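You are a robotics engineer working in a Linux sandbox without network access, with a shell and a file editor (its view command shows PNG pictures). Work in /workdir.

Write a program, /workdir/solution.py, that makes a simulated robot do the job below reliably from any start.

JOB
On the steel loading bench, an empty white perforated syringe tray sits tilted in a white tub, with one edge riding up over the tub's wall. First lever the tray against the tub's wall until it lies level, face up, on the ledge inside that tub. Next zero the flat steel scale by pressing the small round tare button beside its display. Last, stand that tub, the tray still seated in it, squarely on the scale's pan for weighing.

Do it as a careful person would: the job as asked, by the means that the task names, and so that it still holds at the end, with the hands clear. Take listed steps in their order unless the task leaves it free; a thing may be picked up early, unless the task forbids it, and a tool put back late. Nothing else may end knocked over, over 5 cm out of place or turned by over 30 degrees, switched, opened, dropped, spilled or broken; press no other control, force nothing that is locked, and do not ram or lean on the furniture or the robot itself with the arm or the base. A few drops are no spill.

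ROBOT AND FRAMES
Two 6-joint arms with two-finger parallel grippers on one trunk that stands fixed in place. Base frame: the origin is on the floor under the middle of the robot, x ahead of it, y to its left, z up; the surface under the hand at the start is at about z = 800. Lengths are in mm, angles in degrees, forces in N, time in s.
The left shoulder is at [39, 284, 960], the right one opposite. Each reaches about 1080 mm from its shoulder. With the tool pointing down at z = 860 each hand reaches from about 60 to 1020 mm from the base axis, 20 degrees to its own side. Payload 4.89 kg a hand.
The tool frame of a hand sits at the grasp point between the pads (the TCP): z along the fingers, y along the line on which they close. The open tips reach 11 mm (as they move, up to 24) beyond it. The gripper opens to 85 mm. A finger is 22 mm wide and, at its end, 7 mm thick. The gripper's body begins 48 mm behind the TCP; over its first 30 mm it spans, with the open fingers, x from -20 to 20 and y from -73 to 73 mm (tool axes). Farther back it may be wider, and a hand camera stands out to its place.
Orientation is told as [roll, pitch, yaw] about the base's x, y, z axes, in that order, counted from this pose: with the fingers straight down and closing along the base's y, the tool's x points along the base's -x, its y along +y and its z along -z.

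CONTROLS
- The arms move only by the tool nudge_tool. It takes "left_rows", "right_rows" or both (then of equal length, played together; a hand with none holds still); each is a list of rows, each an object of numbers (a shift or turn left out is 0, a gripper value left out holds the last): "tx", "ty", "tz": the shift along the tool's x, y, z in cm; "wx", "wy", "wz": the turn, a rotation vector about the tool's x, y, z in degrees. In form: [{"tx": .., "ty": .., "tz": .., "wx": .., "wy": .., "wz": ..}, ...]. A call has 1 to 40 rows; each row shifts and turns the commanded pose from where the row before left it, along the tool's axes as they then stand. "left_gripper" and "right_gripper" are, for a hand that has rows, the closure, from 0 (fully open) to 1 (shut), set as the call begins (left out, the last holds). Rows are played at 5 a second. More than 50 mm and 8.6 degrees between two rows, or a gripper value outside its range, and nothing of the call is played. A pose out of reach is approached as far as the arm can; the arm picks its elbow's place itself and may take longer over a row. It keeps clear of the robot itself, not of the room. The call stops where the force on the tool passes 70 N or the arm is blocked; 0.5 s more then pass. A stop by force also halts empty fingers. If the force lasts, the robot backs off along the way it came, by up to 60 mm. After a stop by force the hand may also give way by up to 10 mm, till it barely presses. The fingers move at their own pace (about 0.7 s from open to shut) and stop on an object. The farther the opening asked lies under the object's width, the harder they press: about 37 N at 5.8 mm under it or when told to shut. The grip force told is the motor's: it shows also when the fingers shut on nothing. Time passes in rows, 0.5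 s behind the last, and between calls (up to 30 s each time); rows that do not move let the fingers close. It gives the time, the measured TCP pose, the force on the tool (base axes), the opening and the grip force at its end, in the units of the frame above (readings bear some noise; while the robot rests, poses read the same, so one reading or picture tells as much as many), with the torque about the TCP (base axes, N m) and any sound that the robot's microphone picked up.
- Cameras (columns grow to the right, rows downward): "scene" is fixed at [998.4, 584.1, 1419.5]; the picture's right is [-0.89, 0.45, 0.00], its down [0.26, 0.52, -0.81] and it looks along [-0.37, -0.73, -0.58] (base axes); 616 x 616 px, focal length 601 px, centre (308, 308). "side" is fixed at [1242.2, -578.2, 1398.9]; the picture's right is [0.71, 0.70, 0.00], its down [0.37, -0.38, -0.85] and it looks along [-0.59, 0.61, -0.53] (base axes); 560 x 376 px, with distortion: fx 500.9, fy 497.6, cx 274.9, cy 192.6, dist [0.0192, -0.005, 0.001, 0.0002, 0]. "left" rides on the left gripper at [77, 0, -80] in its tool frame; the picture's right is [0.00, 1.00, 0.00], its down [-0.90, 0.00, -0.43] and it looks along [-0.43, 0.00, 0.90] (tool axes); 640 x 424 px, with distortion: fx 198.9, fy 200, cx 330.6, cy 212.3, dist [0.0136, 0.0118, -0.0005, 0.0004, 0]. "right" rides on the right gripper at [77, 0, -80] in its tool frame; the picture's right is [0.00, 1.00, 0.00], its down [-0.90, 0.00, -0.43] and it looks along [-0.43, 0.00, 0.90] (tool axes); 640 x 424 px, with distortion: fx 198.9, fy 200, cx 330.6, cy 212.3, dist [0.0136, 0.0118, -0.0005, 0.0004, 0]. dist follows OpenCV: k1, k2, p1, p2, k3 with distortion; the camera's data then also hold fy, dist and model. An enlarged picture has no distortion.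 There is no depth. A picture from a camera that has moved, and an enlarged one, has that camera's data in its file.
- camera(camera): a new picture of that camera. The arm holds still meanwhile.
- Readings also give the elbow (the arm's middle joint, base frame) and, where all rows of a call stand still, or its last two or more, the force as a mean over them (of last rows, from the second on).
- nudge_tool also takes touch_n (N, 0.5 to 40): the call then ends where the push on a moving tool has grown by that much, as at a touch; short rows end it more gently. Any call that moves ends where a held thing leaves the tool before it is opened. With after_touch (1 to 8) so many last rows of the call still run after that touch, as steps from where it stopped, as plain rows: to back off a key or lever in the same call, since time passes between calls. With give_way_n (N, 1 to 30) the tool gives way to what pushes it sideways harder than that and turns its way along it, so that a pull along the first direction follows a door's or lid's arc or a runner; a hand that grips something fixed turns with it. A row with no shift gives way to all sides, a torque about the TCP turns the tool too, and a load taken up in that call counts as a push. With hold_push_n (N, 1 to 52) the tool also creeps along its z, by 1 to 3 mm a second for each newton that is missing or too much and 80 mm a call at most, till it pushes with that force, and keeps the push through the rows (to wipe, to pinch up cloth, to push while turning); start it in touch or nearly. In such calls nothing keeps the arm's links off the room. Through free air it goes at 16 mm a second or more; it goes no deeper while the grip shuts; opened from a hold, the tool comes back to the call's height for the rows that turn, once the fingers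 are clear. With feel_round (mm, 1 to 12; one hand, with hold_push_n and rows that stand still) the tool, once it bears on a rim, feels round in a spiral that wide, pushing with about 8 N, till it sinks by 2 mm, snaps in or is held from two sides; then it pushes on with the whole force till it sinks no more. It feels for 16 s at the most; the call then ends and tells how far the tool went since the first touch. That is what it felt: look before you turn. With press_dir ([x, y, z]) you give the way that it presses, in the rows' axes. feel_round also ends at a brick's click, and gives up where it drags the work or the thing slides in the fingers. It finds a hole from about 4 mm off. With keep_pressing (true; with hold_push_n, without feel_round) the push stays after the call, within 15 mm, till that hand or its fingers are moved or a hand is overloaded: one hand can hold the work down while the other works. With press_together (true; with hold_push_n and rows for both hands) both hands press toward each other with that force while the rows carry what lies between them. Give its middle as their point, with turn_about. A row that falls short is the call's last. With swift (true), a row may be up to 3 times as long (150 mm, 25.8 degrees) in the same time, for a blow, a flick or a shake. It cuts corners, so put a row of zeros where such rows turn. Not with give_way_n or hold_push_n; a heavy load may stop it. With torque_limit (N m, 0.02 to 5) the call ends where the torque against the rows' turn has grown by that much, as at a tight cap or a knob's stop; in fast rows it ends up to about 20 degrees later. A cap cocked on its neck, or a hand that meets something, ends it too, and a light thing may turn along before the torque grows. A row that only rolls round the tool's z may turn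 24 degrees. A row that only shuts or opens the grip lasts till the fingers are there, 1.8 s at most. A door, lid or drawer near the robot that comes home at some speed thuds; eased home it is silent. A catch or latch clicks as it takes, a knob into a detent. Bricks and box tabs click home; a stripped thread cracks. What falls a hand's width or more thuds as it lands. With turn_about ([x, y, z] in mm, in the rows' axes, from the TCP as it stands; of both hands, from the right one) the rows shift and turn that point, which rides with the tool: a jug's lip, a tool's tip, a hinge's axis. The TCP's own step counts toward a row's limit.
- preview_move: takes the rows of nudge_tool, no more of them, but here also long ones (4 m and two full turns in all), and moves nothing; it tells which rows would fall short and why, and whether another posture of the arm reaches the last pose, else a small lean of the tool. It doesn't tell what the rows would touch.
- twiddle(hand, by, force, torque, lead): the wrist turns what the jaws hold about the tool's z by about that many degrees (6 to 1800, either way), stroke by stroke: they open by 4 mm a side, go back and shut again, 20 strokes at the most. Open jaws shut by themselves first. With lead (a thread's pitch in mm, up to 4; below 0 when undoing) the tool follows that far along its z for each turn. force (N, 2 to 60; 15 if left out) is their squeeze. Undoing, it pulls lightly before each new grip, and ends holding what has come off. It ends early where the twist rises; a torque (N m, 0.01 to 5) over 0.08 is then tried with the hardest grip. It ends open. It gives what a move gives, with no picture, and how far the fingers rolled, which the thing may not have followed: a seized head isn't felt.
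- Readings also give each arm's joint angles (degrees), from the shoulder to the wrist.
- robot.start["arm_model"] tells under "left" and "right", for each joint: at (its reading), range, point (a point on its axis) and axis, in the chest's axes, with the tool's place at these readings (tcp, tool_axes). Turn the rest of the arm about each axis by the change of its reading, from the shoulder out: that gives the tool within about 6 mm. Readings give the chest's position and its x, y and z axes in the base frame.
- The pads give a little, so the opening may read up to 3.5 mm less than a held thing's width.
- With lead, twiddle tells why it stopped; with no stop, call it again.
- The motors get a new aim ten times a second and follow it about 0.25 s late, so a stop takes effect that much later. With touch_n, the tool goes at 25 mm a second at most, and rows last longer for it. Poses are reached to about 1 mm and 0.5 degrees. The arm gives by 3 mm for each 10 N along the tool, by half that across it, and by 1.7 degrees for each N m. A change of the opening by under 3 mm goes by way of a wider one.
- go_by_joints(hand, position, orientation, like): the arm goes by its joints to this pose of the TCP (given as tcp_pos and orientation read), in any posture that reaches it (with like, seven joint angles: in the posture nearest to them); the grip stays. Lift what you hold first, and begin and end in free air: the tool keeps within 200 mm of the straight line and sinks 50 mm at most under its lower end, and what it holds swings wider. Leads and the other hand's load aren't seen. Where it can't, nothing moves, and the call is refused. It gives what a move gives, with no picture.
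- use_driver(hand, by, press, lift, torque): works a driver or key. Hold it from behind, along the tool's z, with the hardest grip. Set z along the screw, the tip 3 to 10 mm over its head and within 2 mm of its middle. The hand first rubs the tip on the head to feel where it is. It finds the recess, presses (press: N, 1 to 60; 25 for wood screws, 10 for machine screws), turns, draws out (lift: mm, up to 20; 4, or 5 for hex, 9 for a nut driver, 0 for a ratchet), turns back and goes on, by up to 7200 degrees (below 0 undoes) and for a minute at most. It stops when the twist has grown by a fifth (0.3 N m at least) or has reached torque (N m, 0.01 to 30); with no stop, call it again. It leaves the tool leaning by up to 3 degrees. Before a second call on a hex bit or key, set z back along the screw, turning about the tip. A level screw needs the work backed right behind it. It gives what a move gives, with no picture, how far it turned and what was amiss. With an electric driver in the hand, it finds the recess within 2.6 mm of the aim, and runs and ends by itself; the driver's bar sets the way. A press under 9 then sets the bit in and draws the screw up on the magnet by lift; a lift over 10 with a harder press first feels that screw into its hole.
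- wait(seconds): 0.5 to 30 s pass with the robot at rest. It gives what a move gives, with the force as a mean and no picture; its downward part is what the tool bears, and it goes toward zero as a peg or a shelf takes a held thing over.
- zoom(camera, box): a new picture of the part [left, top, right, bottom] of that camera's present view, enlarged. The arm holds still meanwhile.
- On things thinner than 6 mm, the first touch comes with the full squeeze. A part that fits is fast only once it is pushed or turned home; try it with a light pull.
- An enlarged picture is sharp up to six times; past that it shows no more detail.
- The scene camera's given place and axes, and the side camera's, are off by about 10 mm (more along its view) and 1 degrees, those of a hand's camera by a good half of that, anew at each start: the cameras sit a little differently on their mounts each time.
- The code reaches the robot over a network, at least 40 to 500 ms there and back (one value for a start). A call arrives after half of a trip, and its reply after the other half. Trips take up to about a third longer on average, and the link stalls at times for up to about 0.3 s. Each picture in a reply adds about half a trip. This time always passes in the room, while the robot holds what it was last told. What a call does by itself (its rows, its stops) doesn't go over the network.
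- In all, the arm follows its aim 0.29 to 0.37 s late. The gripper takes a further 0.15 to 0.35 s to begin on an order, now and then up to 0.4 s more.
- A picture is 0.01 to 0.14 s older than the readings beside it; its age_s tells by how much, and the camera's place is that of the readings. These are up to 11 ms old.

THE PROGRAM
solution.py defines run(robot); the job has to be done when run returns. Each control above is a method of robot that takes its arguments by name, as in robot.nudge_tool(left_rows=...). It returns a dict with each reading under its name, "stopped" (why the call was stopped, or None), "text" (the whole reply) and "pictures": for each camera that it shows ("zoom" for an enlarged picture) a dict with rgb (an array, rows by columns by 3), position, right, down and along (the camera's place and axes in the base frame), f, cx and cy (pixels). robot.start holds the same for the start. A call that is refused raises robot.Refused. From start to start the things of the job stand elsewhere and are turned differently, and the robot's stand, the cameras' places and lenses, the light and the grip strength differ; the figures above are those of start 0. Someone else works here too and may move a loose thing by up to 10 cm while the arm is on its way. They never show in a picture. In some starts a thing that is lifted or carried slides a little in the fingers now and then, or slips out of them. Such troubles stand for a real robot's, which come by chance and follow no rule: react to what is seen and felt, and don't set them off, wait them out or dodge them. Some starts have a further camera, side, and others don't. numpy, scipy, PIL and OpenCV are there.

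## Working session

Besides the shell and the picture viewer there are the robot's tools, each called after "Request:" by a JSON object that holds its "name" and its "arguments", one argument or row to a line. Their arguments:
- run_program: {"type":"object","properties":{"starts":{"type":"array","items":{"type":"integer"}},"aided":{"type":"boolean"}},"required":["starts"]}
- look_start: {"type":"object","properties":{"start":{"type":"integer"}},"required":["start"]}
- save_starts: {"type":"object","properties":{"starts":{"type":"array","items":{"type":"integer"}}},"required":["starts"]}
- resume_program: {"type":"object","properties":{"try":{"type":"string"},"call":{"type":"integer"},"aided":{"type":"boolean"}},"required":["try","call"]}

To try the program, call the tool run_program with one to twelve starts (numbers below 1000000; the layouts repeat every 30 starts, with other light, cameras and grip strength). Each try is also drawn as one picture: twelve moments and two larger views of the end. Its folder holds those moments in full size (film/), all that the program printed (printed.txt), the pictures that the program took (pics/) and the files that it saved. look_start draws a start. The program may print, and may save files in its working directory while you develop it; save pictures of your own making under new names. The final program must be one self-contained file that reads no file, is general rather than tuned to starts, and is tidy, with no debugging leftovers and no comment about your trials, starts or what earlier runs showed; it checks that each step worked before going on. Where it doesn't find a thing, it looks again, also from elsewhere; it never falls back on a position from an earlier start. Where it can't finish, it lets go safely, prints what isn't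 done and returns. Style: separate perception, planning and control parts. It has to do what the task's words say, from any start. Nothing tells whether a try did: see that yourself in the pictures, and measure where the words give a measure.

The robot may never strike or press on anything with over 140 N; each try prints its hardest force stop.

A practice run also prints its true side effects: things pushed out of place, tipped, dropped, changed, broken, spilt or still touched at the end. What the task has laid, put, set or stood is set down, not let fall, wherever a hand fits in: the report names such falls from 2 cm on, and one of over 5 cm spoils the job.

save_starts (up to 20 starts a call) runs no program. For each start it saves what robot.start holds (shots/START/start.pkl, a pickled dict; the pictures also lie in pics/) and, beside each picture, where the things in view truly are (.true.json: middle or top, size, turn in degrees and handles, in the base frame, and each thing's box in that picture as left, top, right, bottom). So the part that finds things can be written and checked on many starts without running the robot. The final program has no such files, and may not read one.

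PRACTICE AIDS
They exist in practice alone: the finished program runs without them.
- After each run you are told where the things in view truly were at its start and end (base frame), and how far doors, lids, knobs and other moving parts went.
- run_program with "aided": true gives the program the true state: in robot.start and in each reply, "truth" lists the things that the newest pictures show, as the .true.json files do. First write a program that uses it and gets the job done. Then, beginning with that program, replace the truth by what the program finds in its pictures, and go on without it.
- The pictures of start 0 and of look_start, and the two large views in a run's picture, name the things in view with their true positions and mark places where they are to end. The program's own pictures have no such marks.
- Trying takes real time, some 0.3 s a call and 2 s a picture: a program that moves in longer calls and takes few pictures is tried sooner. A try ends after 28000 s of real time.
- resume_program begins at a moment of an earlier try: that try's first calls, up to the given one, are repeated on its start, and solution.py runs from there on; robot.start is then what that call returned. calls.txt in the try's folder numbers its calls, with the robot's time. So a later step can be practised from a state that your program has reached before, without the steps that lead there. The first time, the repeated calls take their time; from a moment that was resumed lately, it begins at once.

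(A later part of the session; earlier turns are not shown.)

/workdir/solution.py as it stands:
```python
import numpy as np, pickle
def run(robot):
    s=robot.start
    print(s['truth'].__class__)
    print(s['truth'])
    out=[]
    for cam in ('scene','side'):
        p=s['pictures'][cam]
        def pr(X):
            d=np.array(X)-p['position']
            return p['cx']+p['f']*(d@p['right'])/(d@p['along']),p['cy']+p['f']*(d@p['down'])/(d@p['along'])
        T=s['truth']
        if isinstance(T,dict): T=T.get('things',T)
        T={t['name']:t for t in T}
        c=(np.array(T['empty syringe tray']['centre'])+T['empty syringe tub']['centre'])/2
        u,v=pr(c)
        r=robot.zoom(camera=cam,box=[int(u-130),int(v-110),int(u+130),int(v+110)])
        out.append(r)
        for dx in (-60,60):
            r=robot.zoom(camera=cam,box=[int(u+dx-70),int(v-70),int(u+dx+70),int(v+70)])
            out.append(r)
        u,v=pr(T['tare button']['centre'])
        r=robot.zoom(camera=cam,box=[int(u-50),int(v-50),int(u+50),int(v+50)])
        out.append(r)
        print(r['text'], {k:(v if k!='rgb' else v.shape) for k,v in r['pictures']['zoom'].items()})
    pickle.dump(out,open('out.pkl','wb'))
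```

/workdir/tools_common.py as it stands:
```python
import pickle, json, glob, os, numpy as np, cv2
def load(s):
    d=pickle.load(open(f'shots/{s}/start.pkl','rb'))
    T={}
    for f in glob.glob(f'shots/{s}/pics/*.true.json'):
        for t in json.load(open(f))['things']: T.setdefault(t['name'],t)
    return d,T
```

Request:
{"name": "run_program", "arguments": {
  "starts": [25,14],
  "aided": true
}}

```text
start 25: the program ran to its end; ended at 4 s after 8 calls; force stops 0; side effects: none; picture: runs/003_start25/film.png
truly, at the start (base frame, mm): empty syringe tray middle [710.0, -222.0, 900.0], turned 87.0 degrees; seat of tub A438 top [714.0, -133.0, 866.0], turned 88.0 degrees; tare button middle [805.0, 92.0, 819.0], slid to -0.0 (shut 0.0, open 2.0); empty syringe tub middle [714.0, -133.0, 848.0], turned 88.0 degrees; kitchen scale pan top [949.0, 170.0, 818.0], turned -90.0 degrees; sponge middle [621.0, 200.0, 816.0]; magnifying glass middle [626.0, 395.0, 809.0], turned -85.0 degrees; batch card middle [741.0, 420.0, 800.0], turned -86.0 degrees
truly, at the end (base frame, mm): empty syringe tray middle [710.0, -222.0, 900.0], turned 87.0 degrees; seat of tub A438 top [714.0, -133.0, 866.0], turned 88.0 degrees; tare button middle [805.0, 92.0, 819.0], slid to -0.0 (shut 0.0, open 2.0); empty syringe tub middle [714.0, -133.0, 848.0], turned 88.0 degrees; kitchen scale pan top [949.0, 170.0, 818.0], turned -90.0 degrees; sponge middle [621.0, 200.0, 816.0]; magnifying glass middle [626.0, 395.0, 809.0], turned -85.0 degrees; batch card middle [741.0, 420.0, 800.0], turned -86.0 degrees
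truly, parts that move: tare button slides from 0 (shut) to 2 (open) mm: -0 at the start, -0 to -0 on the way, -0 at the end
<class 'list'>
[{'name': 'empty syringe tray', 'centre': [710.0, -222.0, 900.0], 'size': [240.0, 212.0, 19.0], 'yaw': 87.0, 'tilt': 12, 'foot_top_z': [866.0, 933.0]}, {'name': 'seat of tub A438', 'top': [714.0, -133.0, 866.0], 'size': [246.0, 218.0], 'yaw': 88.0}, {'name': 'tare button', 'centre': [805.0, 92.0, 819.0], 'handles': [[805.0, 92.0, 821.0]], 'moves': 'slides', 'axis': [0.0, 0.0, -1.0], 'now': -0.0, 'shut_open': [0.0, 2.0]}, {'name': 'empty syringe tub', 'centre': [714.0, -133.0, 848.0], 'size': [270.0, 242.0, 97.0], 'yaw': 88.0, 'tilt': 0, 'foot_top_z': [800.0, 897.0]}, {'name': 'kitchen scale pan', 'top': [949.0, 170.0, 818.0], 'size': [216.0, 240.0], 'yaw': -90.0}, {'name': 'sponge', 'centre': [621.0, 200.0, 816.0], 'corners': [[654.0, 157.0, 803.0], [648.0, 247.0, 803.0], [588.0, 243.0, 803.0], [594.0, 153.0, 817.0]], 'top_z': 832.0}, {'name': 'magnifying glass', 'centre': [626.0, 395.0, 809.0], 'size': [190.0, 83.0, 18.0], 'yaw': -85.0, 'tilt': 0, 'foot_top_z': [800.0, 818.0], 'handles': [[622.0, 443.0, 809.0]]}, {'name': 'batch card', 'centre': [741.0, 420.0, 800.0], 'size': [127.0, 76.0, 0.0], 'yaw': -86.0, 'tilt': 0, 'foot_top_z': [800.0, 800.0]}]
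6.16 times; it has an f, cx and cy of its own {'position': array([1166.6, -640. , 1395.4]), 'right': array([0.7959, 0.6055, 0.    ]), 'down': array([ 0.3023, -0.3973, -0.8665]), 'along': array([-0.5246,  0.6896, -0.4992]), 'f': 3664.5, 'cx': -271.0, 'cy': -61.6, 'age_s': 0.087, 'rgb': (616, 616, 3)}
3.74 times; it has an f, cx and cy of its own {'position': array([1281.1,  310.4, 1549.4]), 'right': array([-0.4777,  0.8785,  0.    ]), 'down': array([ 0.6171,  0.3355, -0.7117]), 'along': array([-0.6253, -0.34  , -0.7024]), 'f': 1356.9, 'cx': 227.2, 'cy': -46.8, 'age_s': 0.109, 'rgb': (375, 560, 3)}

start 14: the program ran to its end; ended at 3 s after 8 calls; force stops 0; side effects: none; picture: runs/003_start14/film.png
truly, at the start (base frame, mm): empty syringe tray middle [614.0, -183.0, 900.0], turned -66.0 degrees; seat of tub A438 top [651.0, -264.0, 866.0], turned -66.0 degrees; tare button middle [746.0, 92.0, 819.0], slid to -0.0 (shut 0.0, open 2.0); empty syringe tub middle [651.0, -264.0, 848.0], turned -66.0 degrees; kitchen scale pan top [890.0, 170.0, 818.0], turned -90.0 degrees; sponge middle [562.0, 200.0, 816.0]; magnifying glass middle [567.0, 395.0, 809.0], turned -85.0 degrees; batch card middle [682.0, 420.0, 800.0], turned -86.0 degrees; bench scale middle [872.0, 170.0, 809.0], turned -90.0 degrees
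truly, at the end (base frame, mm): empty syringe tray middle [614.0, -183.0, 900.0], turned -66.0 degrees; seat of tub A438 top [651.0, -264.0, 866.0], turned -66.0 degrees; tare button middle [746.0, 92.0, 819.0], slid to -0.0 (shut 0.0, open 2.0); empty syringe tub middle [651.0, -264.0, 848.0], turned -66.0 degrees; kitchen scale pan top [890.0, 170.0, 818.0], turned -90.0 degrees; sponge middle [562.0, 200.0, 816.0]; magnifying glass middle [567.0, 395.0, 809.0], turned -85.0 degrees; batch card middle [682.0, 420.0, 800.0], turned -86.0 degrees; bench scale middle [872.0, 170.0, 809.0], turned -90.0 degrees
truly, parts that move: tare button slides from 0 (shut) to 2 (open) mm: -0 at the start, -0 to -0 on the way, -0 at the end
<class 'list'>
[{'name': 'empty syringe tray', 'centre': [614.0, -183.0, 900.0], 'size': [240.0, 212.0, 19.0], 'yaw': -66.0, 'tilt': 12, 'foot_top_z': [866.0, 933.0]}, {'name': 'seat of tub A438', 'top': [651.0, -264.0, 866.0], 'size': [246.0, 218.0], 'yaw': -66.0}, {'name': 'tare button', 'centre': [746.0, 92.0, 819.0], 'handles': [[746.0, 92.0, 821.0]], 'moves': 'slides', 'axis': [0.0, 0.0, -1.0], 'now': -0.0, 'shut_open': [0.0, 2.0]}, {'name': 'empty syringe tub', 'centre': [651.0, -264.0, 848.0], 'size': [270.0, 242.0, 97.0], 'yaw': -66.0, 'tilt': 0, 'foot_top_z': [800.0, 897.0]}, {'name': 'kitchen scale pan', 'top': [890.0, 170.0, 818.0], 'size': [216.0, 240.0], 'yaw': -90.0}, {'name': 'sponge', 'centre': [562.0, 200.0, 816.0], 'corners': [[595.0, 157.0, 803.0], [589.0, 247.0, 803.0], [529.0, 243.0, 803.0], [535.0, 153.0, 817.0]], 'top_z': 832.0}, {'name': 'magnifying glass', 'centre': [567.0, 395.0, 809.0], 'size': [190.0, 83.0, 18.0], 'yaw': -85.0, 'tilt': 0, 'foot_top_z': [800.0, 818.0], 'handles': [[563.0, 442.0, 809.0]]}, {'name':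 'batch card', 'centre': [682.0, 420.0, 800.0], 'size': [127.0, 76.0, 0.0], 'yaw': -86.0, 'tilt': 0, 'foot_top_z': [800.0, 800.0]}, {'name': 'bench scale', 'centre': [872.0, 170.0, 809.0], 'size': [240.0, 320.0, 18.0], 'yaw': -90.0, 'tilt': 0, 'foot_top_z': [800.0, 818.0]}]
6.16 times; it has an f, cx and cy of its own {'position': array([ 913. , -725.7, 1504.7]), 'right': array([0.9264, 0.3765, 0.    ]), 'down': array([ 0.2583, -0.6355, -0.7277]), 'along': array([-0.274 ,  0.6741, -0.6859]), 'f': 3888.9, 'cx': -246.4, 'cy': 542.1, 'age_s': 0.046, 'rgb': (616, 616, 3)}
3.74 times; it has an f, cx and cy of its own {'position': array([1333.8,  145.6, 1504.9]), 'right': array([-0.3519,  0.936 ,  0.    ]), 'down': array([ 0.6258,  0.2353, -0.7437]), 'along': array([-0.6961, -0.2617, -0.6686]), 'f': 1389.4, 'cx': 37.0, 'cy': -16.3, 'age_s': 0.088, 'rgb': (375, 560, 3)}
```

```bash
cd /workdir; ls runs/003_start25 runs/003_start25/pics; cat runs/003_start25/calls.txt; python3 -c "
from tools_common import *
rows=[]
for s in (25,14):
    o=pickle.load(open(f'runs/003_start{s}/out.pkl','rb'))
    ims=[cv2.resize(r['pictures']['zoom']['rgb'][:,:,::-1],(616,616)) for r in o[1:4]]
    rows.append(np.hstack(ims))
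cv2.imwrite('tmp/a.png',np.vstack(rows))
"
```

```text
runs/003_start25:
calls.txt
film
film.png
out.pkl
pics
printed.txt
solution.py

runs/003_start25/pics:
000_left.json
000_left.png
000_right.json
000_right.png
000_scene.json
000_scene.png
000_side.json
000_side.png
001_zoom.json
001_zoom.png
002_zoom.json
002_zoom.png
003_zoom.json
003_zoom.png
004_zoom.json
004_zoom.png
005_zoom.json
005_zoom.png
006_zoom.json
006_zoom.png
007_zoom.json
007_zoom.png
008_zoom.json
008_zoom.png
1 0.4 s zoom
2 0.8 s zoom
3 1.3 s zoom
4 1.7 s zoom
5 2.1 s zoom
6 2.6 s zoom
7 3.0 s zoom
8 3.5 s zoom
```

View /workdir/tmp/a.png

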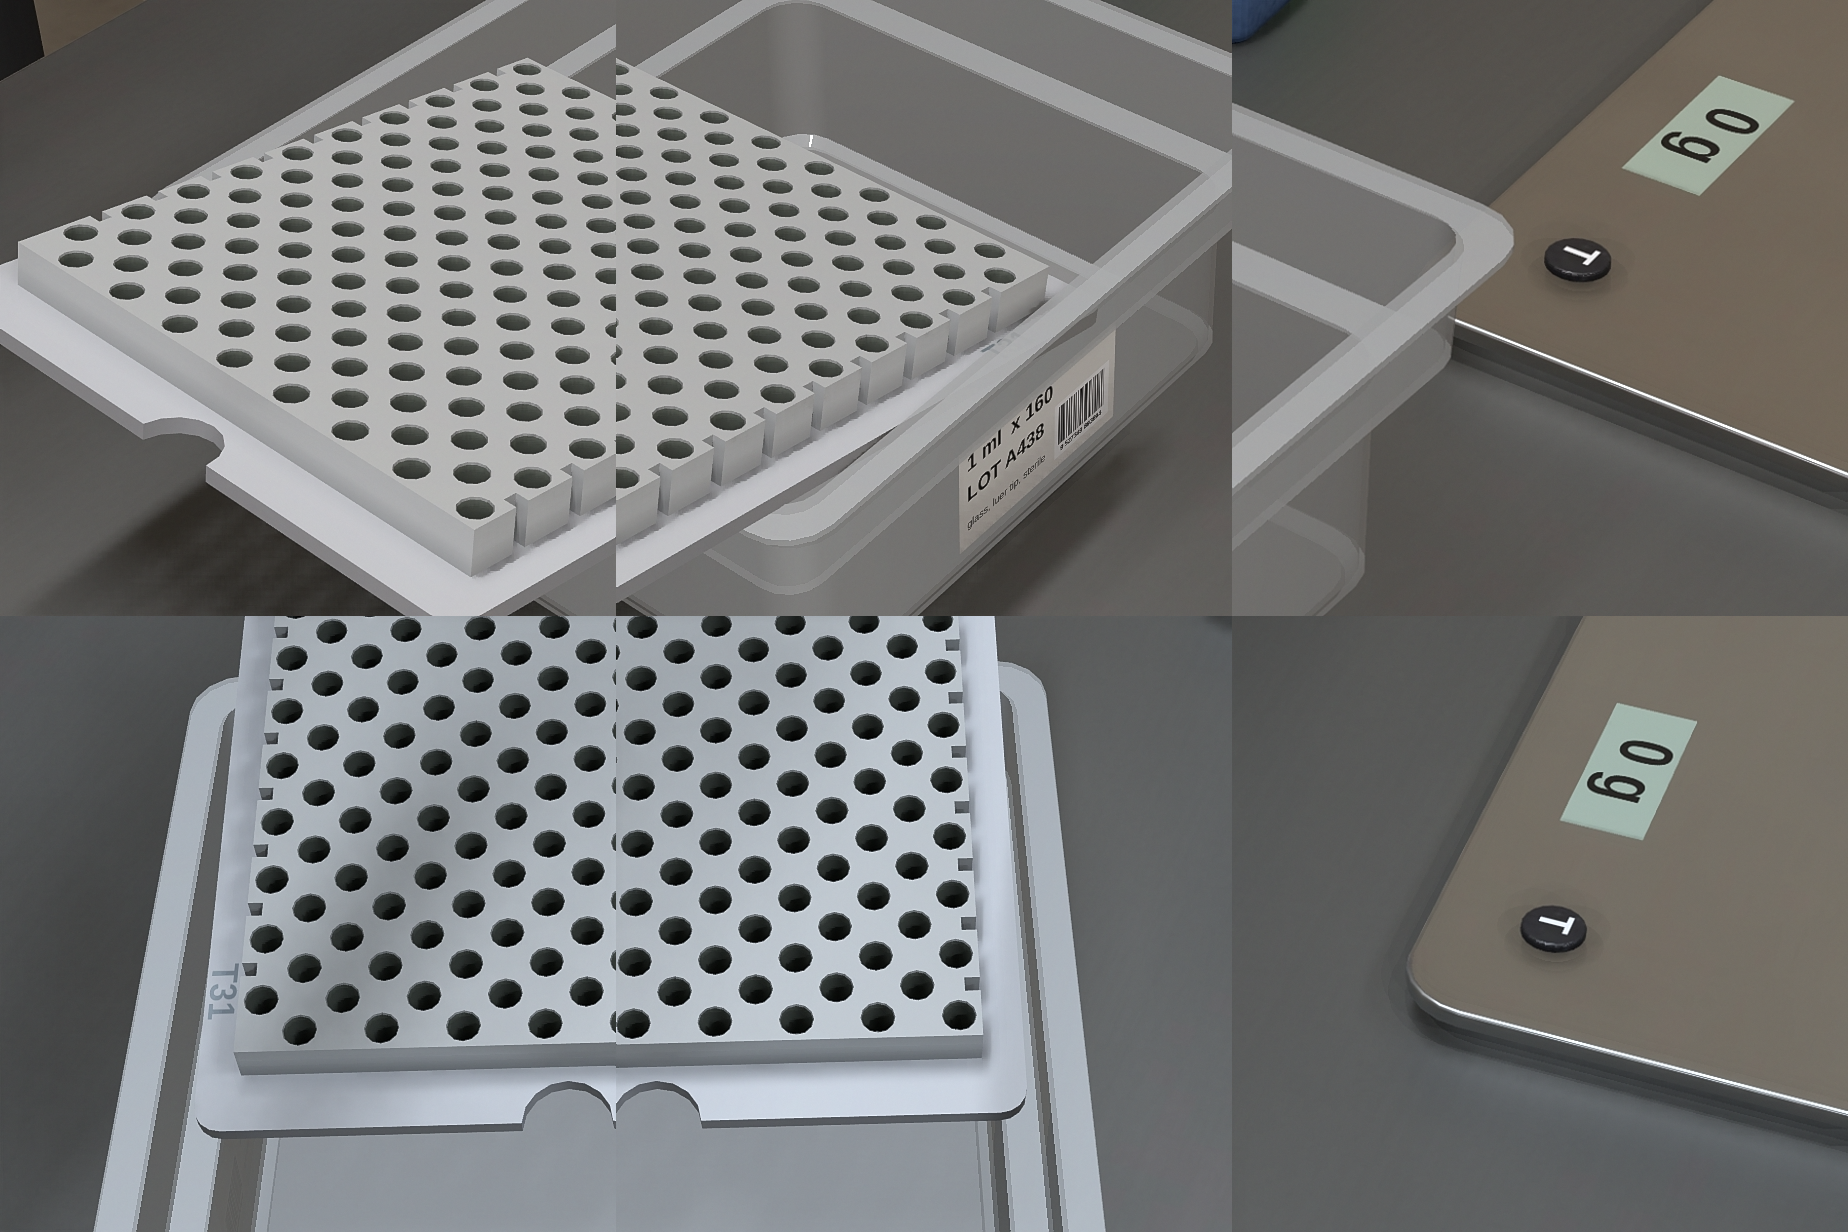

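```bash
cd /workdir; cat > lib0.py <<'E'
import numpy as np, pickle, cv2
from scipy.spatial.transform import Rotation as Rot
R0=np.diag([-1.,1,-1])
def rz(a): return Rot.from_euler('z',a,degrees=True).as_matrix()
def ry(a): return Rot.from_euler('y',a,degrees=True).as_matrix()
def rx(a): return Rot.from_euler('x',a,degrees=True).as_matrix()
class Bot:
    def __init__(s,robot):
        s.r=robot; s.last=robot.start; s.T={}
        s.note(robot.start)
    def note(s,r):
        for t in r.get('truth',[]) or []: s.T[t['name']]=t
        if 'left_tcp_pos' in r: s.last=r
        return r
    def pose(s,h):
        return np.array(s.last[h+'_tcp_pos']),Rot.from_euler('xyz',s.last[h+'_orientation'],degrees=True).as_matrix()@R0
    def move(s,goals,step=40,turn=8,grip=None,still=0,**kw):
        n=1
        for h,(p,R) in goals.items():
            p0,Q=s.pose(h)
            n=max(n,int(np.ceil(np.linalg.norm(np.array(p)-p0)/step)),int(np.ceil(np.degrees(Rot.from_matrix(Q.T@R).magnitude())/turn)))
        rows={}
        for h,(p,R) in goals.items():
            p0,Q=s.pose(h); w=Rot.from_matrix(Q.T@R).as_rotvec()/n; d=(np.array(p)-p0)/n; rr=[]
            for i in range(n):
                t=Q.T@d/10; wd=np.degrees(w)
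                rr.append(dict(tx=float(t[0]),ty=float(t[1]),tz=float(t[2]),wx=float(wd[0]),wy=float(wd[1]),wz=float(wd[2]))); Q=Q@Rot.from_rotvec(w).as_matrix()
            rows[h]=rr+[dict(tx=0)]*still
        n+=still
        for i in range(0,n,40):
            a={h+'_rows':rr[i:i+40] for h,rr in rows.items()}
            if grip is not None:
                for h in rows: a[h+'_gripper']=grip
            r=s.note(s.r.nudge_tool(**a,**kw))
            if r['stopped']: print('STOP',r['stopped']); break
        return r
    def show(s,h,tag=''):
        r=s.last; print(tag,r['clock'],h,r[h+'_tcp_pos'],r[h+'_orientation'],'F',r[h+'_wrist_force'],'T',r[h+'_torque'],'gap',r[h+'_finger_gap'],r[h+'_grip_force'])
    def truth(s):
        s.note(s.r.camera(camera='scene'))
        for n in ('empty syringe tray','empty syringe tub'):
            t=s.T[n]; print('   ',n,t['centre'],t['yaw'],t['tilt'],t['foot_top_z'])
E
cat lib0.py > solution.py; cat >> solution.py <<'E'
def run(robot):
    b=Bot(robot); out=[]
    tub=b.T['empty syringe tub']; c=np.array(b.T['empty syringe tray']['centre'])
    pan=np.array(b.T['kitchen scale pan']['top'])
    for yaw,pitch,off,h in [(0,25,(40,0),220),(60,25,(40,0),220),(-60,25,(40,0),220),(0,0,(-150,0),160),(80,0,(20,-190),160),(-80,10,(20,190),160)]:
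        R=rz(yaw)@ry(pitch)@R0
        cam=c+[off[0],off[1],h]
        p=cam-R@[77,0,-80]
        r=b.move({'right':(p,R),'left':([600,420,1150],R0)})
        print(np.round(p,1),r['text'],list(r.keys()),list(r['pictures']))
        r2=robot.camera(camera='right'); print(r2['text'],list(r2.keys()))
        z=robot.zoom(camera='right',box=[130,60,530,325])
        out.append((r,r2,z))
    b.move({'right':([450,-400,1150],R0)})
    for off,h in [((-120,0),260),((-150,-40),160)]:
        R=ry(15)@R0; p=pan+[off[0],off[1],h]-R@[77,0,-80]
        r=b.move({'left':(p,R)},grip=1 if h<200 else 0); b.show('left')
        r2=robot.camera(camera='left')
        z=robot.zoom(camera='left',box=[130,60,530,325])
        out.append((r,r2,z))
    print(robot.preview_move(left_rows=[dict(tx=-40)]))
    pickle.dump(out,open('out.pkl','wb'))
E
```

```text
(no output)
```

Request:
{"name": "run_program", "arguments": {
  "starts": [1],
  "aided": true
}}

```text
start 1: the program ran to its end; ended at 35 s after 26 calls; force stops 0; side effects: none; picture: runs/004_start1/film.png
truly, at the start (base frame, mm): empty syringe tray middle [509.0, -246.0, 900.0], turned -2.0 degrees; seat of tub A438 top [598.0, -249.0, 866.0], turned -2.0 degrees; tare button middle [752.0, 42.0, 819.0], slid to -0.0 (shut 0.0, open 2.0); empty syringe tub middle [598.0, -249.0, 848.0], turned -2.0 degrees; kitchen scale pan top [896.0, 120.0, 818.0], turned -90.0 degrees; sponge middle [568.0, 150.0, 816.0]; magnifying glass middle [573.0, 345.0, 809.0], turned -85.0 degrees; batch card middle [688.0, 370.0, 800.0], turned -86.0 degrees
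truly, at the end (base frame, mm): empty syringe tray middle [509.0, -246.0, 900.0], turned -2.0 degrees; seat of tub A438 top [598.0, -249.0, 866.0], turned -2.0 degrees; tare button middle [752.0, 42.0, 819.0], slid to -0.0 (shut 0.0, open 2.0); empty syringe tub middle [598.0, -249.0, 848.0], turned -2.0 degrees; kitchen scale pan top [896.0, 120.0, 818.0], turned -90.0 degrees; bench scale middle [878.0, 120.0, 809.0], turned -90.0 degrees; felt marker middle [865.0, -134.0, 808.0], turned 8.0 degrees; sponge middle [568.0, 150.0, 816.0]; ink pad middle [843.0, 340.0, 808.0], turned -90.0 degrees; marker cap middle [872.0, -187.0, 808.0], turned 8.0 degrees; spray bottle middle [988.0, 320.0, 935.0], turned -70.0 degrees; reject pot middle [990.0, -170.0, 859.0], turned -90.0 degrees; reject pot lid middle [990.0, -170.0, 916.0], turned -90.0 degrees; batch card middle [688.0, 370.0, 800.0], turned -86.0 degrees; magnifying glass middle [573.0, 345.0, 809.0], turned -85.0 degrees; spray bottle trigger middle [976.0, 355.0, 1025.0], turned to -0.0 degrees (shut 0.0, open 20.0)
truly, parts that move: tare button slides from 0 (shut) to 2 (open) mm: -0 at the start, -0 to -0 on the way, -0 at the end; spray bottle trigger turns from 0 (shut) to 20 (open) degrees: -0 at the start, -0 to -0 on the way, -0 at the end
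y 360.0 mm and 0.0 degrees; no clear posture reaches the last pose from here)', 'truth': [{'name': 'empty syringe tray', 'centre': [509.0, -246.0, 900.0], 'size': [240.0, 212.0, 19.0], 'yaw': -2.0, 'tilt': 12, 'foot_top_z': [866.0, 933.0]}, {'name': 'seat of tub A438', 'top': [598.0, -249.0, 866.0], 'size': [246.0, 218.0], 'yaw': -2.0}, {'name': 'tare button', 'centre': [752.0, 42.0, 819.0], 'handles': [[752.0, 42.0, 821.0]], 'moves': 'slides', 'axis': [0.0, 0.0, -1.0], 'now': -0.0, 'shut_open': [0.0, 2.0]}, {'name': 'empty syringe tub', 'centre': [598.0, -249.0, 848.0], 'size': [270.0, 242.0, 97.0], 'yaw': -2.0, 'tilt': 0, 'foot_top_z': [800.0, 897.0]}, {'name': 'kitchen scale pan', 'top': [896.0, 120.0, 818.0], 'size': [216.0, 240.0], 'yaw': -90.0}, {'name': 'bench scale', 'centre': [878.0, 120.0, 809.0], 'size': [240.0, 320.0, 18.0], 'yaw': -90.0, 'tilt': 0, 'foot_top_z': [800.0, 818.0]}, {'name': 'felt marker', 'centre': [865.0, -134.0, 808.0], 'size': [16.0, 16.0, 123.0], 'yaw': 8.0, 'tilt': 90, 'foot_top_z': [800.0, 816.0]}, {'name': 'sponge', 'centre': [568.0, 150.0, 816.0], 'corners': [[601.0, 107.0, 803.0], [595.0, 197.0, 803.0], [535.0, 193.0, 803.0], [541.0, 103.0, 817.0]], 'top_z': 832.0}, {'name': 'ink pad', 'centre': [843.0, 340.0, 808.0], 'size': [110.0, 144.0, 16.0], 'yaw': -90.0, 'tilt': 0, 'foot_top_z': [800.0, 816.0]}, {'name': 'marker cap', 'centre': [872.0, -187.0, 808.0], 'size': [16.0, 16.0, 40.0], 'yaw': 8.0, 'tilt': 90, 'foot_top_z': [800.0, 816.0]}, {'name': 'spray bottle', 'centre': [988.0, 320.0, 935.0], 'size': [111.0, 58.0, 270.0], 'yaw': -70.0, 'tilt': 0, 'foot_top_z': [800.0, 1070.0]}, {'name': 'reject pot', 'centre': [990.0, -170.0, 859.0], 'size': [108.0, 108.0, 117.0], 'yaw': -90.0, 'tilt': 0, 'foot_top_z': [800.0, 917.0]}, {'name': 'reject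 pot lid', 'centre': [990.0, -170.0, 916.0], 'size': [116.0, 116.0, 10.0], 'yaw': -90.0, 'tilt': 0, 'foot_top_z': [911.0, 921.0]}, {'name': 'batch card', 'centre': [688.0, 370.0, 800.0], 'size': [127.0, 76.0, 0.0], 'yaw': -86.0, 'tilt': 0, 'foot_top_z': [800.0, 800.0]}, {'name': 'magnifying glass', 'centre': [573.0, 345.0, 809.0], 'size': [190.0, 83.0, 18.0], 'yaw': -85.0, 'tilt': 0, 'foot_top_z': [800.0, 818.0], 'handles': [[569.0, 392.0, 809.0]]}, {'name': 'spray bottle trigger', 'centre': [976.0, 355.0, 1025.0], 'handles': [[973.0, 361.0, 1020.0]], 'moves': 'turns', 'axis': [-0.94, -0.34, 0.0], 'pivot': [977.0, 351.0, 1048.0], 'now': -0.0, 'shut_open': [0.0, 20.0]}], 'pictures': {}}
```

```bash
cd /workdir; head -30 runs/004_start1/printed.txt | cut -c1-700; grep -E "^\[|right_tcp_pos:|right_orientation:" runs/004_start1/printed.txt | cut -c1-100; tail -1 runs/004_start1/printed.txt | cut -c1-500;  python3 -c "
from tools_common import *
o=pickle.load(open(f'runs/004_start1/out.pkl','rb'))
ims=[cv2.resize(z['pictures']['zoom']['rgb'][:,:,::-1],(640,424)) for r,r2,z in o]+[list(o[0][1]['pictures'].values())[0]['rgb'][:,:,::-1]]
print({k:(v if k!='rgb' else v.shape) for k,v in o[0][2]['pictures']['zoom'].items()}, o[0][2].keys())
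cv2.imwrite('tmp/a.png',np.vstack([np.hstack(ims[i*3:i*3+3]) for i in range(3)]))
"
```

```text
[ 585. -246. 1015.] clock: 2.7
left_tcp_pos: [600.4, 419.9, 1149.2]
left_orientation: [-0.1, 0.0, 0.0]
left_wrist_force: [-0.2, 0.8, -0.2]
left_torque: [0.01, 0.0, -0.02]
left_finger_gap: 85.1
left_grip_force: 0.0
left_joint angles: [-14.4, 4.2, 0.0, 84.7, 88.9, 89.9, -14.4]
left_elbow: [91.5, 418.5, 1383.4]
right_tcp_pos: [585.1, -245.3, 1015.4]
right_orientation: [0.0, 25.1, 0.1]
right_wrist_force: [-0.3, 0.7, 0.1]
right_torque: [0.01, 0.0, -0.03]
right_finger_gap: 85.4
right_grip_force: 0.1
right_joint angles: [3.7, 22.5, 0.0, 78.6, 76.1, 88.4, 3.3]
right_elbow: [223.7, -402.5, 1352.8]
left joints allow a turn about the tool's z of: [160.0, -190.0]
right joints allow a turn about the tool's z of: [170.0, -170.0]
chest position: [-0.1, -0.1, 959.9]
chest axes: [[1.0, 0.0001, 0.0001], [-0.0001, 1.0, 0.0], [-0.0001, 0.0, 1.0]] ['stopped', 'text', 'clock', 'left_tcp_pos', 'left_orientation', 'left_wrist_force', 'left_torque', 'left_finger_gap', 'left_grip_force', 'left_joint angles', 'left_elbow', 'right_tcp_pos', 'right_orientation', 'right_wrist_force', 'right_torque', 'right_finger_gap', 'right_grip_force', 'right_joint angles', 'right_elbow', "left joints allow a turn about the tool's z of", "right joints allow a turn about the tool's z of", 'chest position', 'chest axes', 'truth', 'pictures'] []
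taken ['stopped', 'text', 'taken', 'truth', 'pictures']
[ 567.  -214.8 1015. ] clock: 5.9
left_tcp_pos: [600.0, 420.0, 1150.4]
left_orientation: [0.0, 0.0, 0.0]
left_wrist_force: [0.0, -1.4, 0.3]
left_torque: [0.01, 0.02, 0.01]
left_finger_gap: 85.1
left_grip_force: 0.0
left_joint angles: [-14.4, 4.2, 0.0, 84.5, 88.7, 90.0, -14.4]
[ 585. -246. 1015.] clock: 2.7
right_tcp_pos: [585.1, -245.3, 1015.4]
right_orientation: [0.0, 25.1, 0.1]
[ 567.  -214.8 1015. ] clock: 5.9
right_tcp_pos: [567.2, -215.6, 1014.2]
right_orientation: [-0.1, 24.9, 59.7]
[ 567.  -277.2 1015. ] clock: 10.6
right_tcp_pos: [566.6, -276.9, 1015.1]
right_orientation: [0.0, 24.9, -60.0]
[ 436. -246.  980.] clock: 14.1
right_tcp_pos: [436.8, -246.9, 979.9]
right_orientation: [-0.1, 0.2, 0.2]
[ 542.4 -360.2  980. ] clock: 17.8
right_tcp_pos: [541.7, -359.4, 980.4]
right_orientation: [-0.1, -0.2, 79.7]
[ 539.8 -117.   967.8] clock: 23.5
right_tcp_pos: [539.3, -117.0, 966.7]
right_orientation: [0.0, 9.8, -79.9]
{'stopped': None, 'text': 'left hand would fall short: row 1 (row 1: joint 3 at its end (1 is at the shoulder); short by 360.0 mm and 0.0 degrees; no clear posture reaches the last pose from here)', 'left hand would fall short': 'row 1 (row 1: joint 3 at its end (1 is at the shoulder); short by 360.0 mm and 0.0 degrees; no clear posture reaches the last pose from here)', 'truth': [{'name': 'empty syringe tray', 'centre': [509.0, -246.0, 900.0], 'size': [240.0, 212.0, 19.0], 'yaw': -2.0, 'tilt': 
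{'position': array([ 549.9, -245.6, 1119.9]), 'right': array([-9.e-04,  1.e+00,  1.e-03]), 'down': array([1.0e+00, 9.0e-04, 6.5e-03]), 'along': array([ 0.0065,  0.001 , -1.    ]), 'f': 321.8, 'cx': 321.1, 'cy': 241.8, 'age_s': 0.133, 'rgb': (422, 640, 3)} dict_keys(['stopped', 'text', '1.62 times; it has an f, cx and cy of its own', 'truth', 'pictures'])
```

View /workdir/tmp/a.png

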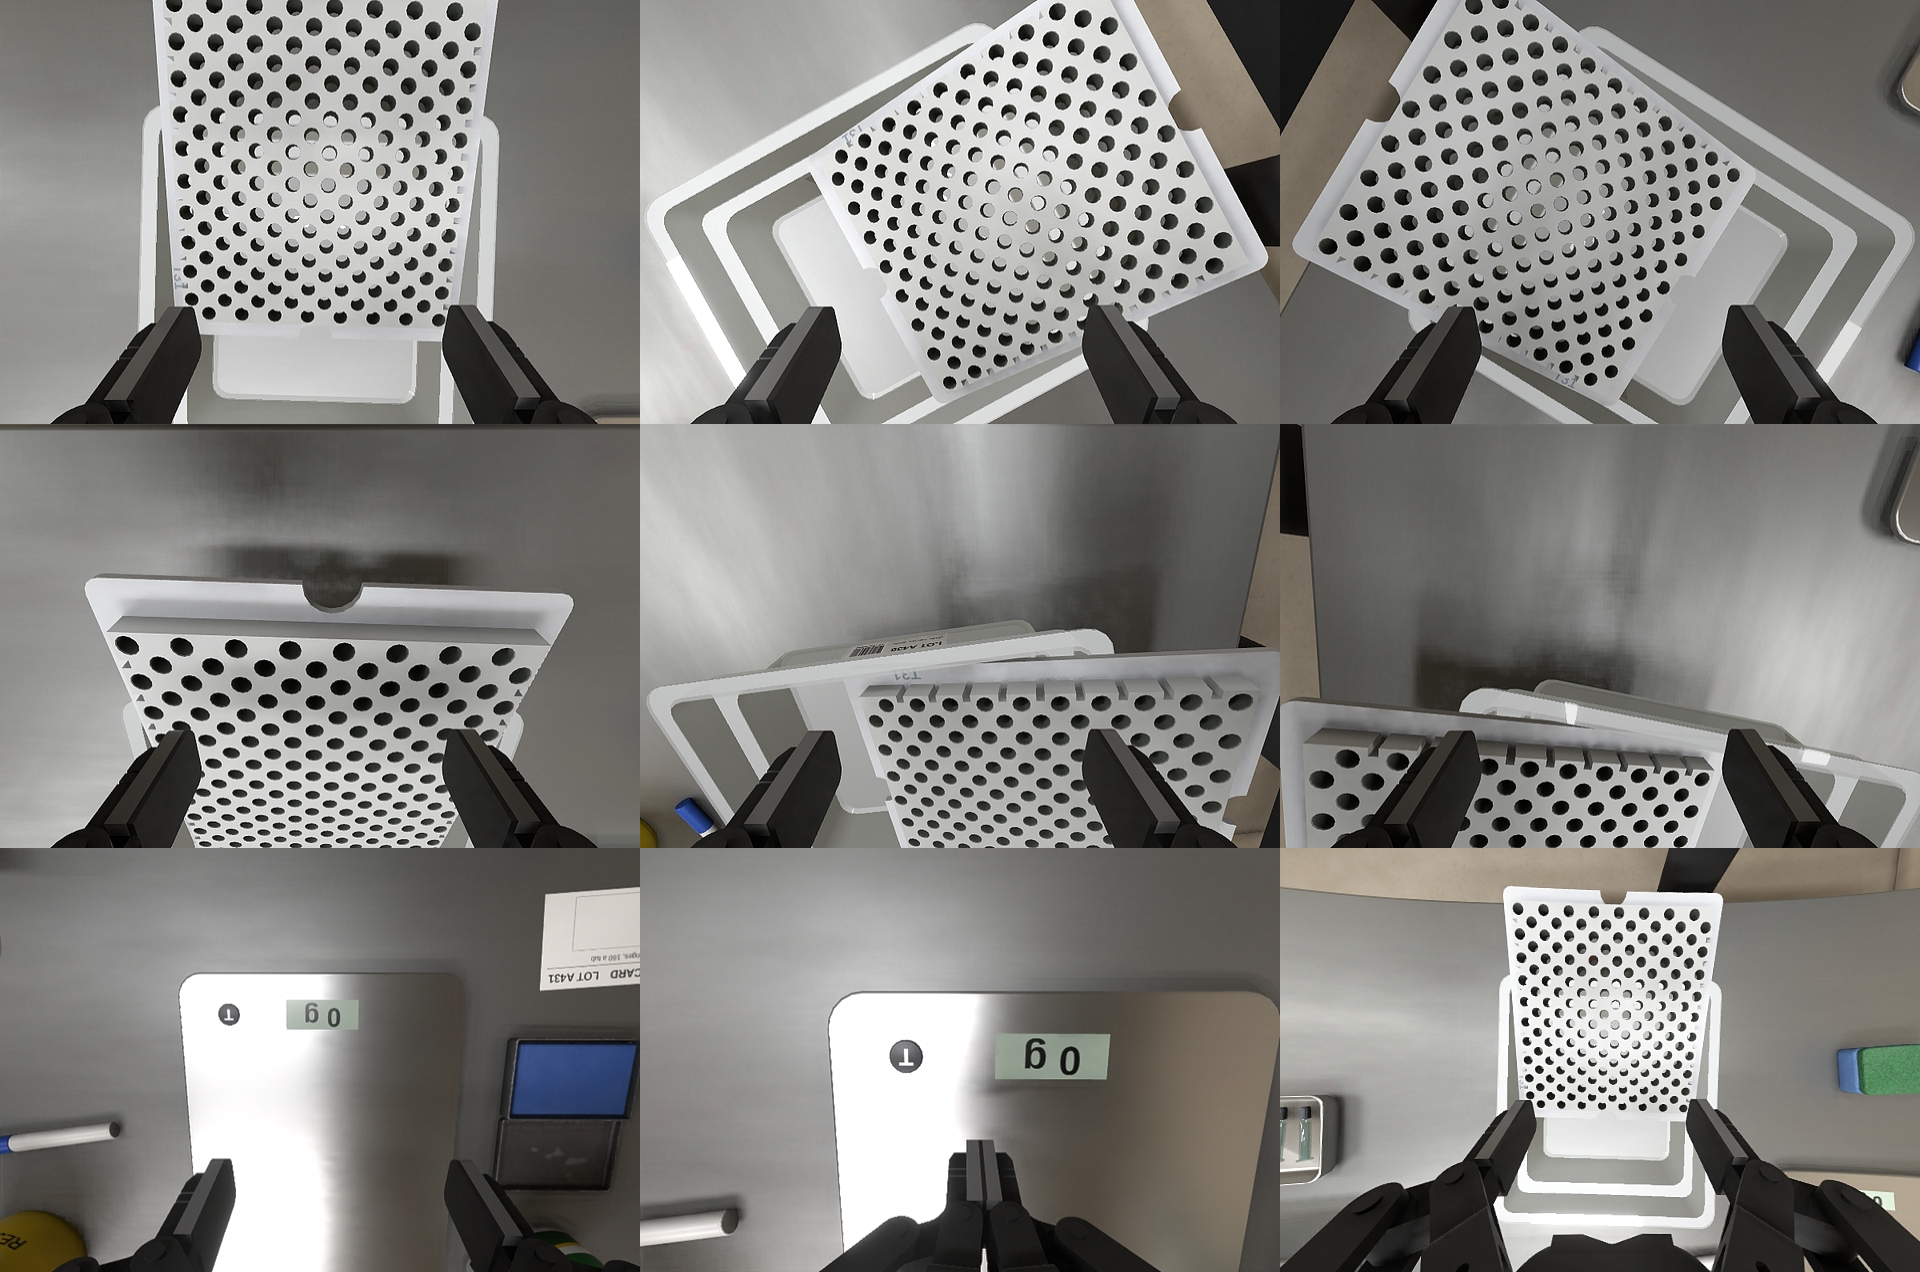

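```bash
cd /workdir; cat > geo1.py <<'E'
from tools_common import *
from scipy.spatial import cKDTree
from scipy.spatial.transform import Rotation as Rot
from scipy.optimize import least_squares
def blobs(rgb,dia):
    g=cv2.GaussianBlur(cv2.cvtColor(rgb,cv2.COLOR_RGB2GRAY).astype(np.float32),(0,0),0.7)
    k=cv2.getStructuringElement(cv2.MORPH_ELLIPSE,(int(dia*1.6)|1,)*2)
    bg=cv2.morphologyEx(g,cv2.MORPH_CLOSE,k)
    m=(g<0.65*bg).astype(np.uint8)
    cs,_=cv2.findContours(m,cv2.RETR_EXTERNAL,cv2.CHAIN_APPROX_NONE)
    out=[]
    for c in cs:
        if len(c)<12: continue
        (x,y),(a,b),an=cv2.fitEllipse(c)
        A=cv2.contourArea(c)
        if b>dia*1.5 or a<4 : continue
        t=np.radians(an); d=c[:,0]-[x,y]
        u=(d@[np.cos(t),np.sin(t)])/(a/2); v=(d@[-np.sin(t),np.cos(t)])/(b/2)
        e=np.std(np.hypot(u,v))*a/2
        out.append((x,y,a,b,e))
    return np.array(out)
if __name__=='__main__':
    o=pickle.load(open('runs/004_start1/out.pkl','rb'))
    V=[z['pictures']['zoom'] for r,r2,z in o[:6]]
    B=[blobs(v['rgb'],26) for v in V]
    B=[b[(b[:,4]<0.36)] for b in B]
    def pat(px,py):
        return np.array([[(i-9.5)*px,(2*j+(i%2)-7.5)*py,0] for i in range(20) for j in range(8)])
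    def proj(v,X,e):
        R=np.array([v['right'],v['down'],v['along']])
        d=((X-v['position'])@R.T-e[:3])@Rot.from_rotvec(np.radians(e[3:6])).as_matrix()
        return d[:,:2]/d[:,2:]*v['f']+[v['cx']-.5,v['cy']-.5]
    def model(p): return pat(p[6],p[7])@Rot.from_euler('xyz',p[3:6],degrees=True).as_matrix().T+p[:3]
    p=np.r_[511,-246,909.5,0,12,-2,10.2,11.15,np.zeros(6)]
    # seed by hand-picked corner holes
    seeds=[(3,0,(127,645-424)),(3,7,(504,655-424)),(1,0,(1056-640,11)),(1,7,(1222-640,240)),(2,0,(1328-1280,246)),(0,159,(439,320)),(0,152,(207,314))]
    for k,i,uv in seeds: print(k,i,uv,proj(V[k],model(p)[i:i+1],p[8:]))
    for gate in (10,8,5,3,2,1.2,1.2):
        M=[]
        for v,b in zip(V,B):
            uv=proj(v,model(p),p[8:]); d,i=cKDTree(uv).query(b[:,:2])
            X=model(p)[i]-v['position']; n=Rot.from_euler('xyz',p[3:6],degrees=True).as_matrix()[:,2]
            ang=np.degrees(np.arccos(-X@n/np.linalg.norm(X,axis=1)))
            ok=(d<gate)&(ang>28)
            M.append((i[ok],b[ok,:2]))
        def res(p): return np.concatenate([(proj(v,model(p)[i],p[8:])-u).ravel() for v,(i,u) in zip(V,M)]+[p[8:11]/20,p[11:]/2])
        r=least_squares(res,p,loss='soft_l1'); p=r.x
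        print([len(m[0]) for m in M],np.round(p,2),np.std(r.fun))
    np.save('tmp/p1.npy',p)
    ims=[]
    for v,b in zip(V,B):
        im=v['rgb'][:,:,::-1].copy()
        for u in proj(v,model(p),p[8:]): cv2.circle(im,tuple(np.round(u).astype(int)),2,(0,0,255),-1)
        ims.append(im)
    cv2.imwrite('tmp/a.png',np.vstack([np.hstack(ims[:3]),np.hstack(ims[3:])]))
E
python3 geo1.py
```

```text
3 0 (127, 221) [[137.864222   223.02604572]]
3 7 (504, 231) [[493.98168781 235.59428543]]
1 0 (416, 11) [[453.1483385    2.02616259]]
1 7 (582, 240) [[578.45451438 238.22373806]]
2 0 (48, 246) [[ 53.44546764 241.17745831]]
0 159 (439, 320) [[431.46066776 321.14330404]]
0 152 (207, 314) [[214.0607466  313.41854726]]
[7, 9, 6, 131, 82, 38] [ 5.1117e+02 -2.4606e+02  9.0852e+02  4.0000e-02  1.1700e+01 -1.9700e+00
  1.0130e+01  1.1620e+01 -2.6000e-01  5.7000e-01  3.6600e+00 -4.0000e-01
  1.0000e-01  3.0000e-01] 0.35057726320408505
[7, 9, 9, 134, 89, 38] [ 5.1117e+02 -2.4606e+02  9.0856e+02  6.0000e-02  1.1700e+01 -1.9700e+00
  1.0130e+01  1.1620e+01 -2.5000e-01  6.0000e-01  3.6300e+00 -3.9000e-01
  1.0000e-01  3.1000e-01] 0.346350016402672
[7, 10, 9, 134, 88, 38] [ 5.1116e+02 -2.4607e+02  9.0859e+02  6.0000e-02  1.1690e+01 -1.9700e+00
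  1.0130e+01  1.1620e+01 -2.5000e-01  5.8000e-01  3.5600e+00 -4.0000e-01
  1.0000e-01  3.1000e-01] 0.25978720189999444
[7, 10, 9, 133, 88, 38] [ 5.1116e+02 -2.4607e+02  9.0859e+02  6.0000e-02  1.1690e+01 -1.9700e+00
  1.0130e+01  1.1620e+01 -2.6000e-01  5.7000e-01  3.5800e+00 -4.0000e-01
  1.0000e-01  3.1000e-01] 0.16266371943868357
[7, 10, 9, 133, 88, 38] [ 5.1116e+02 -2.4607e+02  9.0859e+02  6.0000e-02  1.1690e+01 -1.9700e+00
  1.0130e+01  1.1620e+01 -2.6000e-01  5.7000e-01  3.5800e+00 -4.0000e-01
  1.0000e-01  3.1000e-01] 0.16266371943868357
[7, 10, 9, 133, 87, 38] [ 5.1116e+02 -2.4607e+02  9.0861e+02  6.0000e-02  1.1690e+01 -1.9800e+00
  1.0130e+01  1.1620e+01 -2.6000e-01  5.9000e-01  3.5500e+00 -3.9000e-01
  1.0000e-01  3.1000e-01] 0.1528352961420954
[7, 10, 9, 133, 87, 38] [ 5.1116e+02 -2.4607e+02  9.0861e+02  6.0000e-02  1.1690e+01 -1.9800e+00
  1.0130e+01  1.1620e+01 -2.6000e-01  5.9000e-01  3.5500e+00 -3.9000e-01
  1.0000e-01  3.1000e-01] 0.1528352961420954
```

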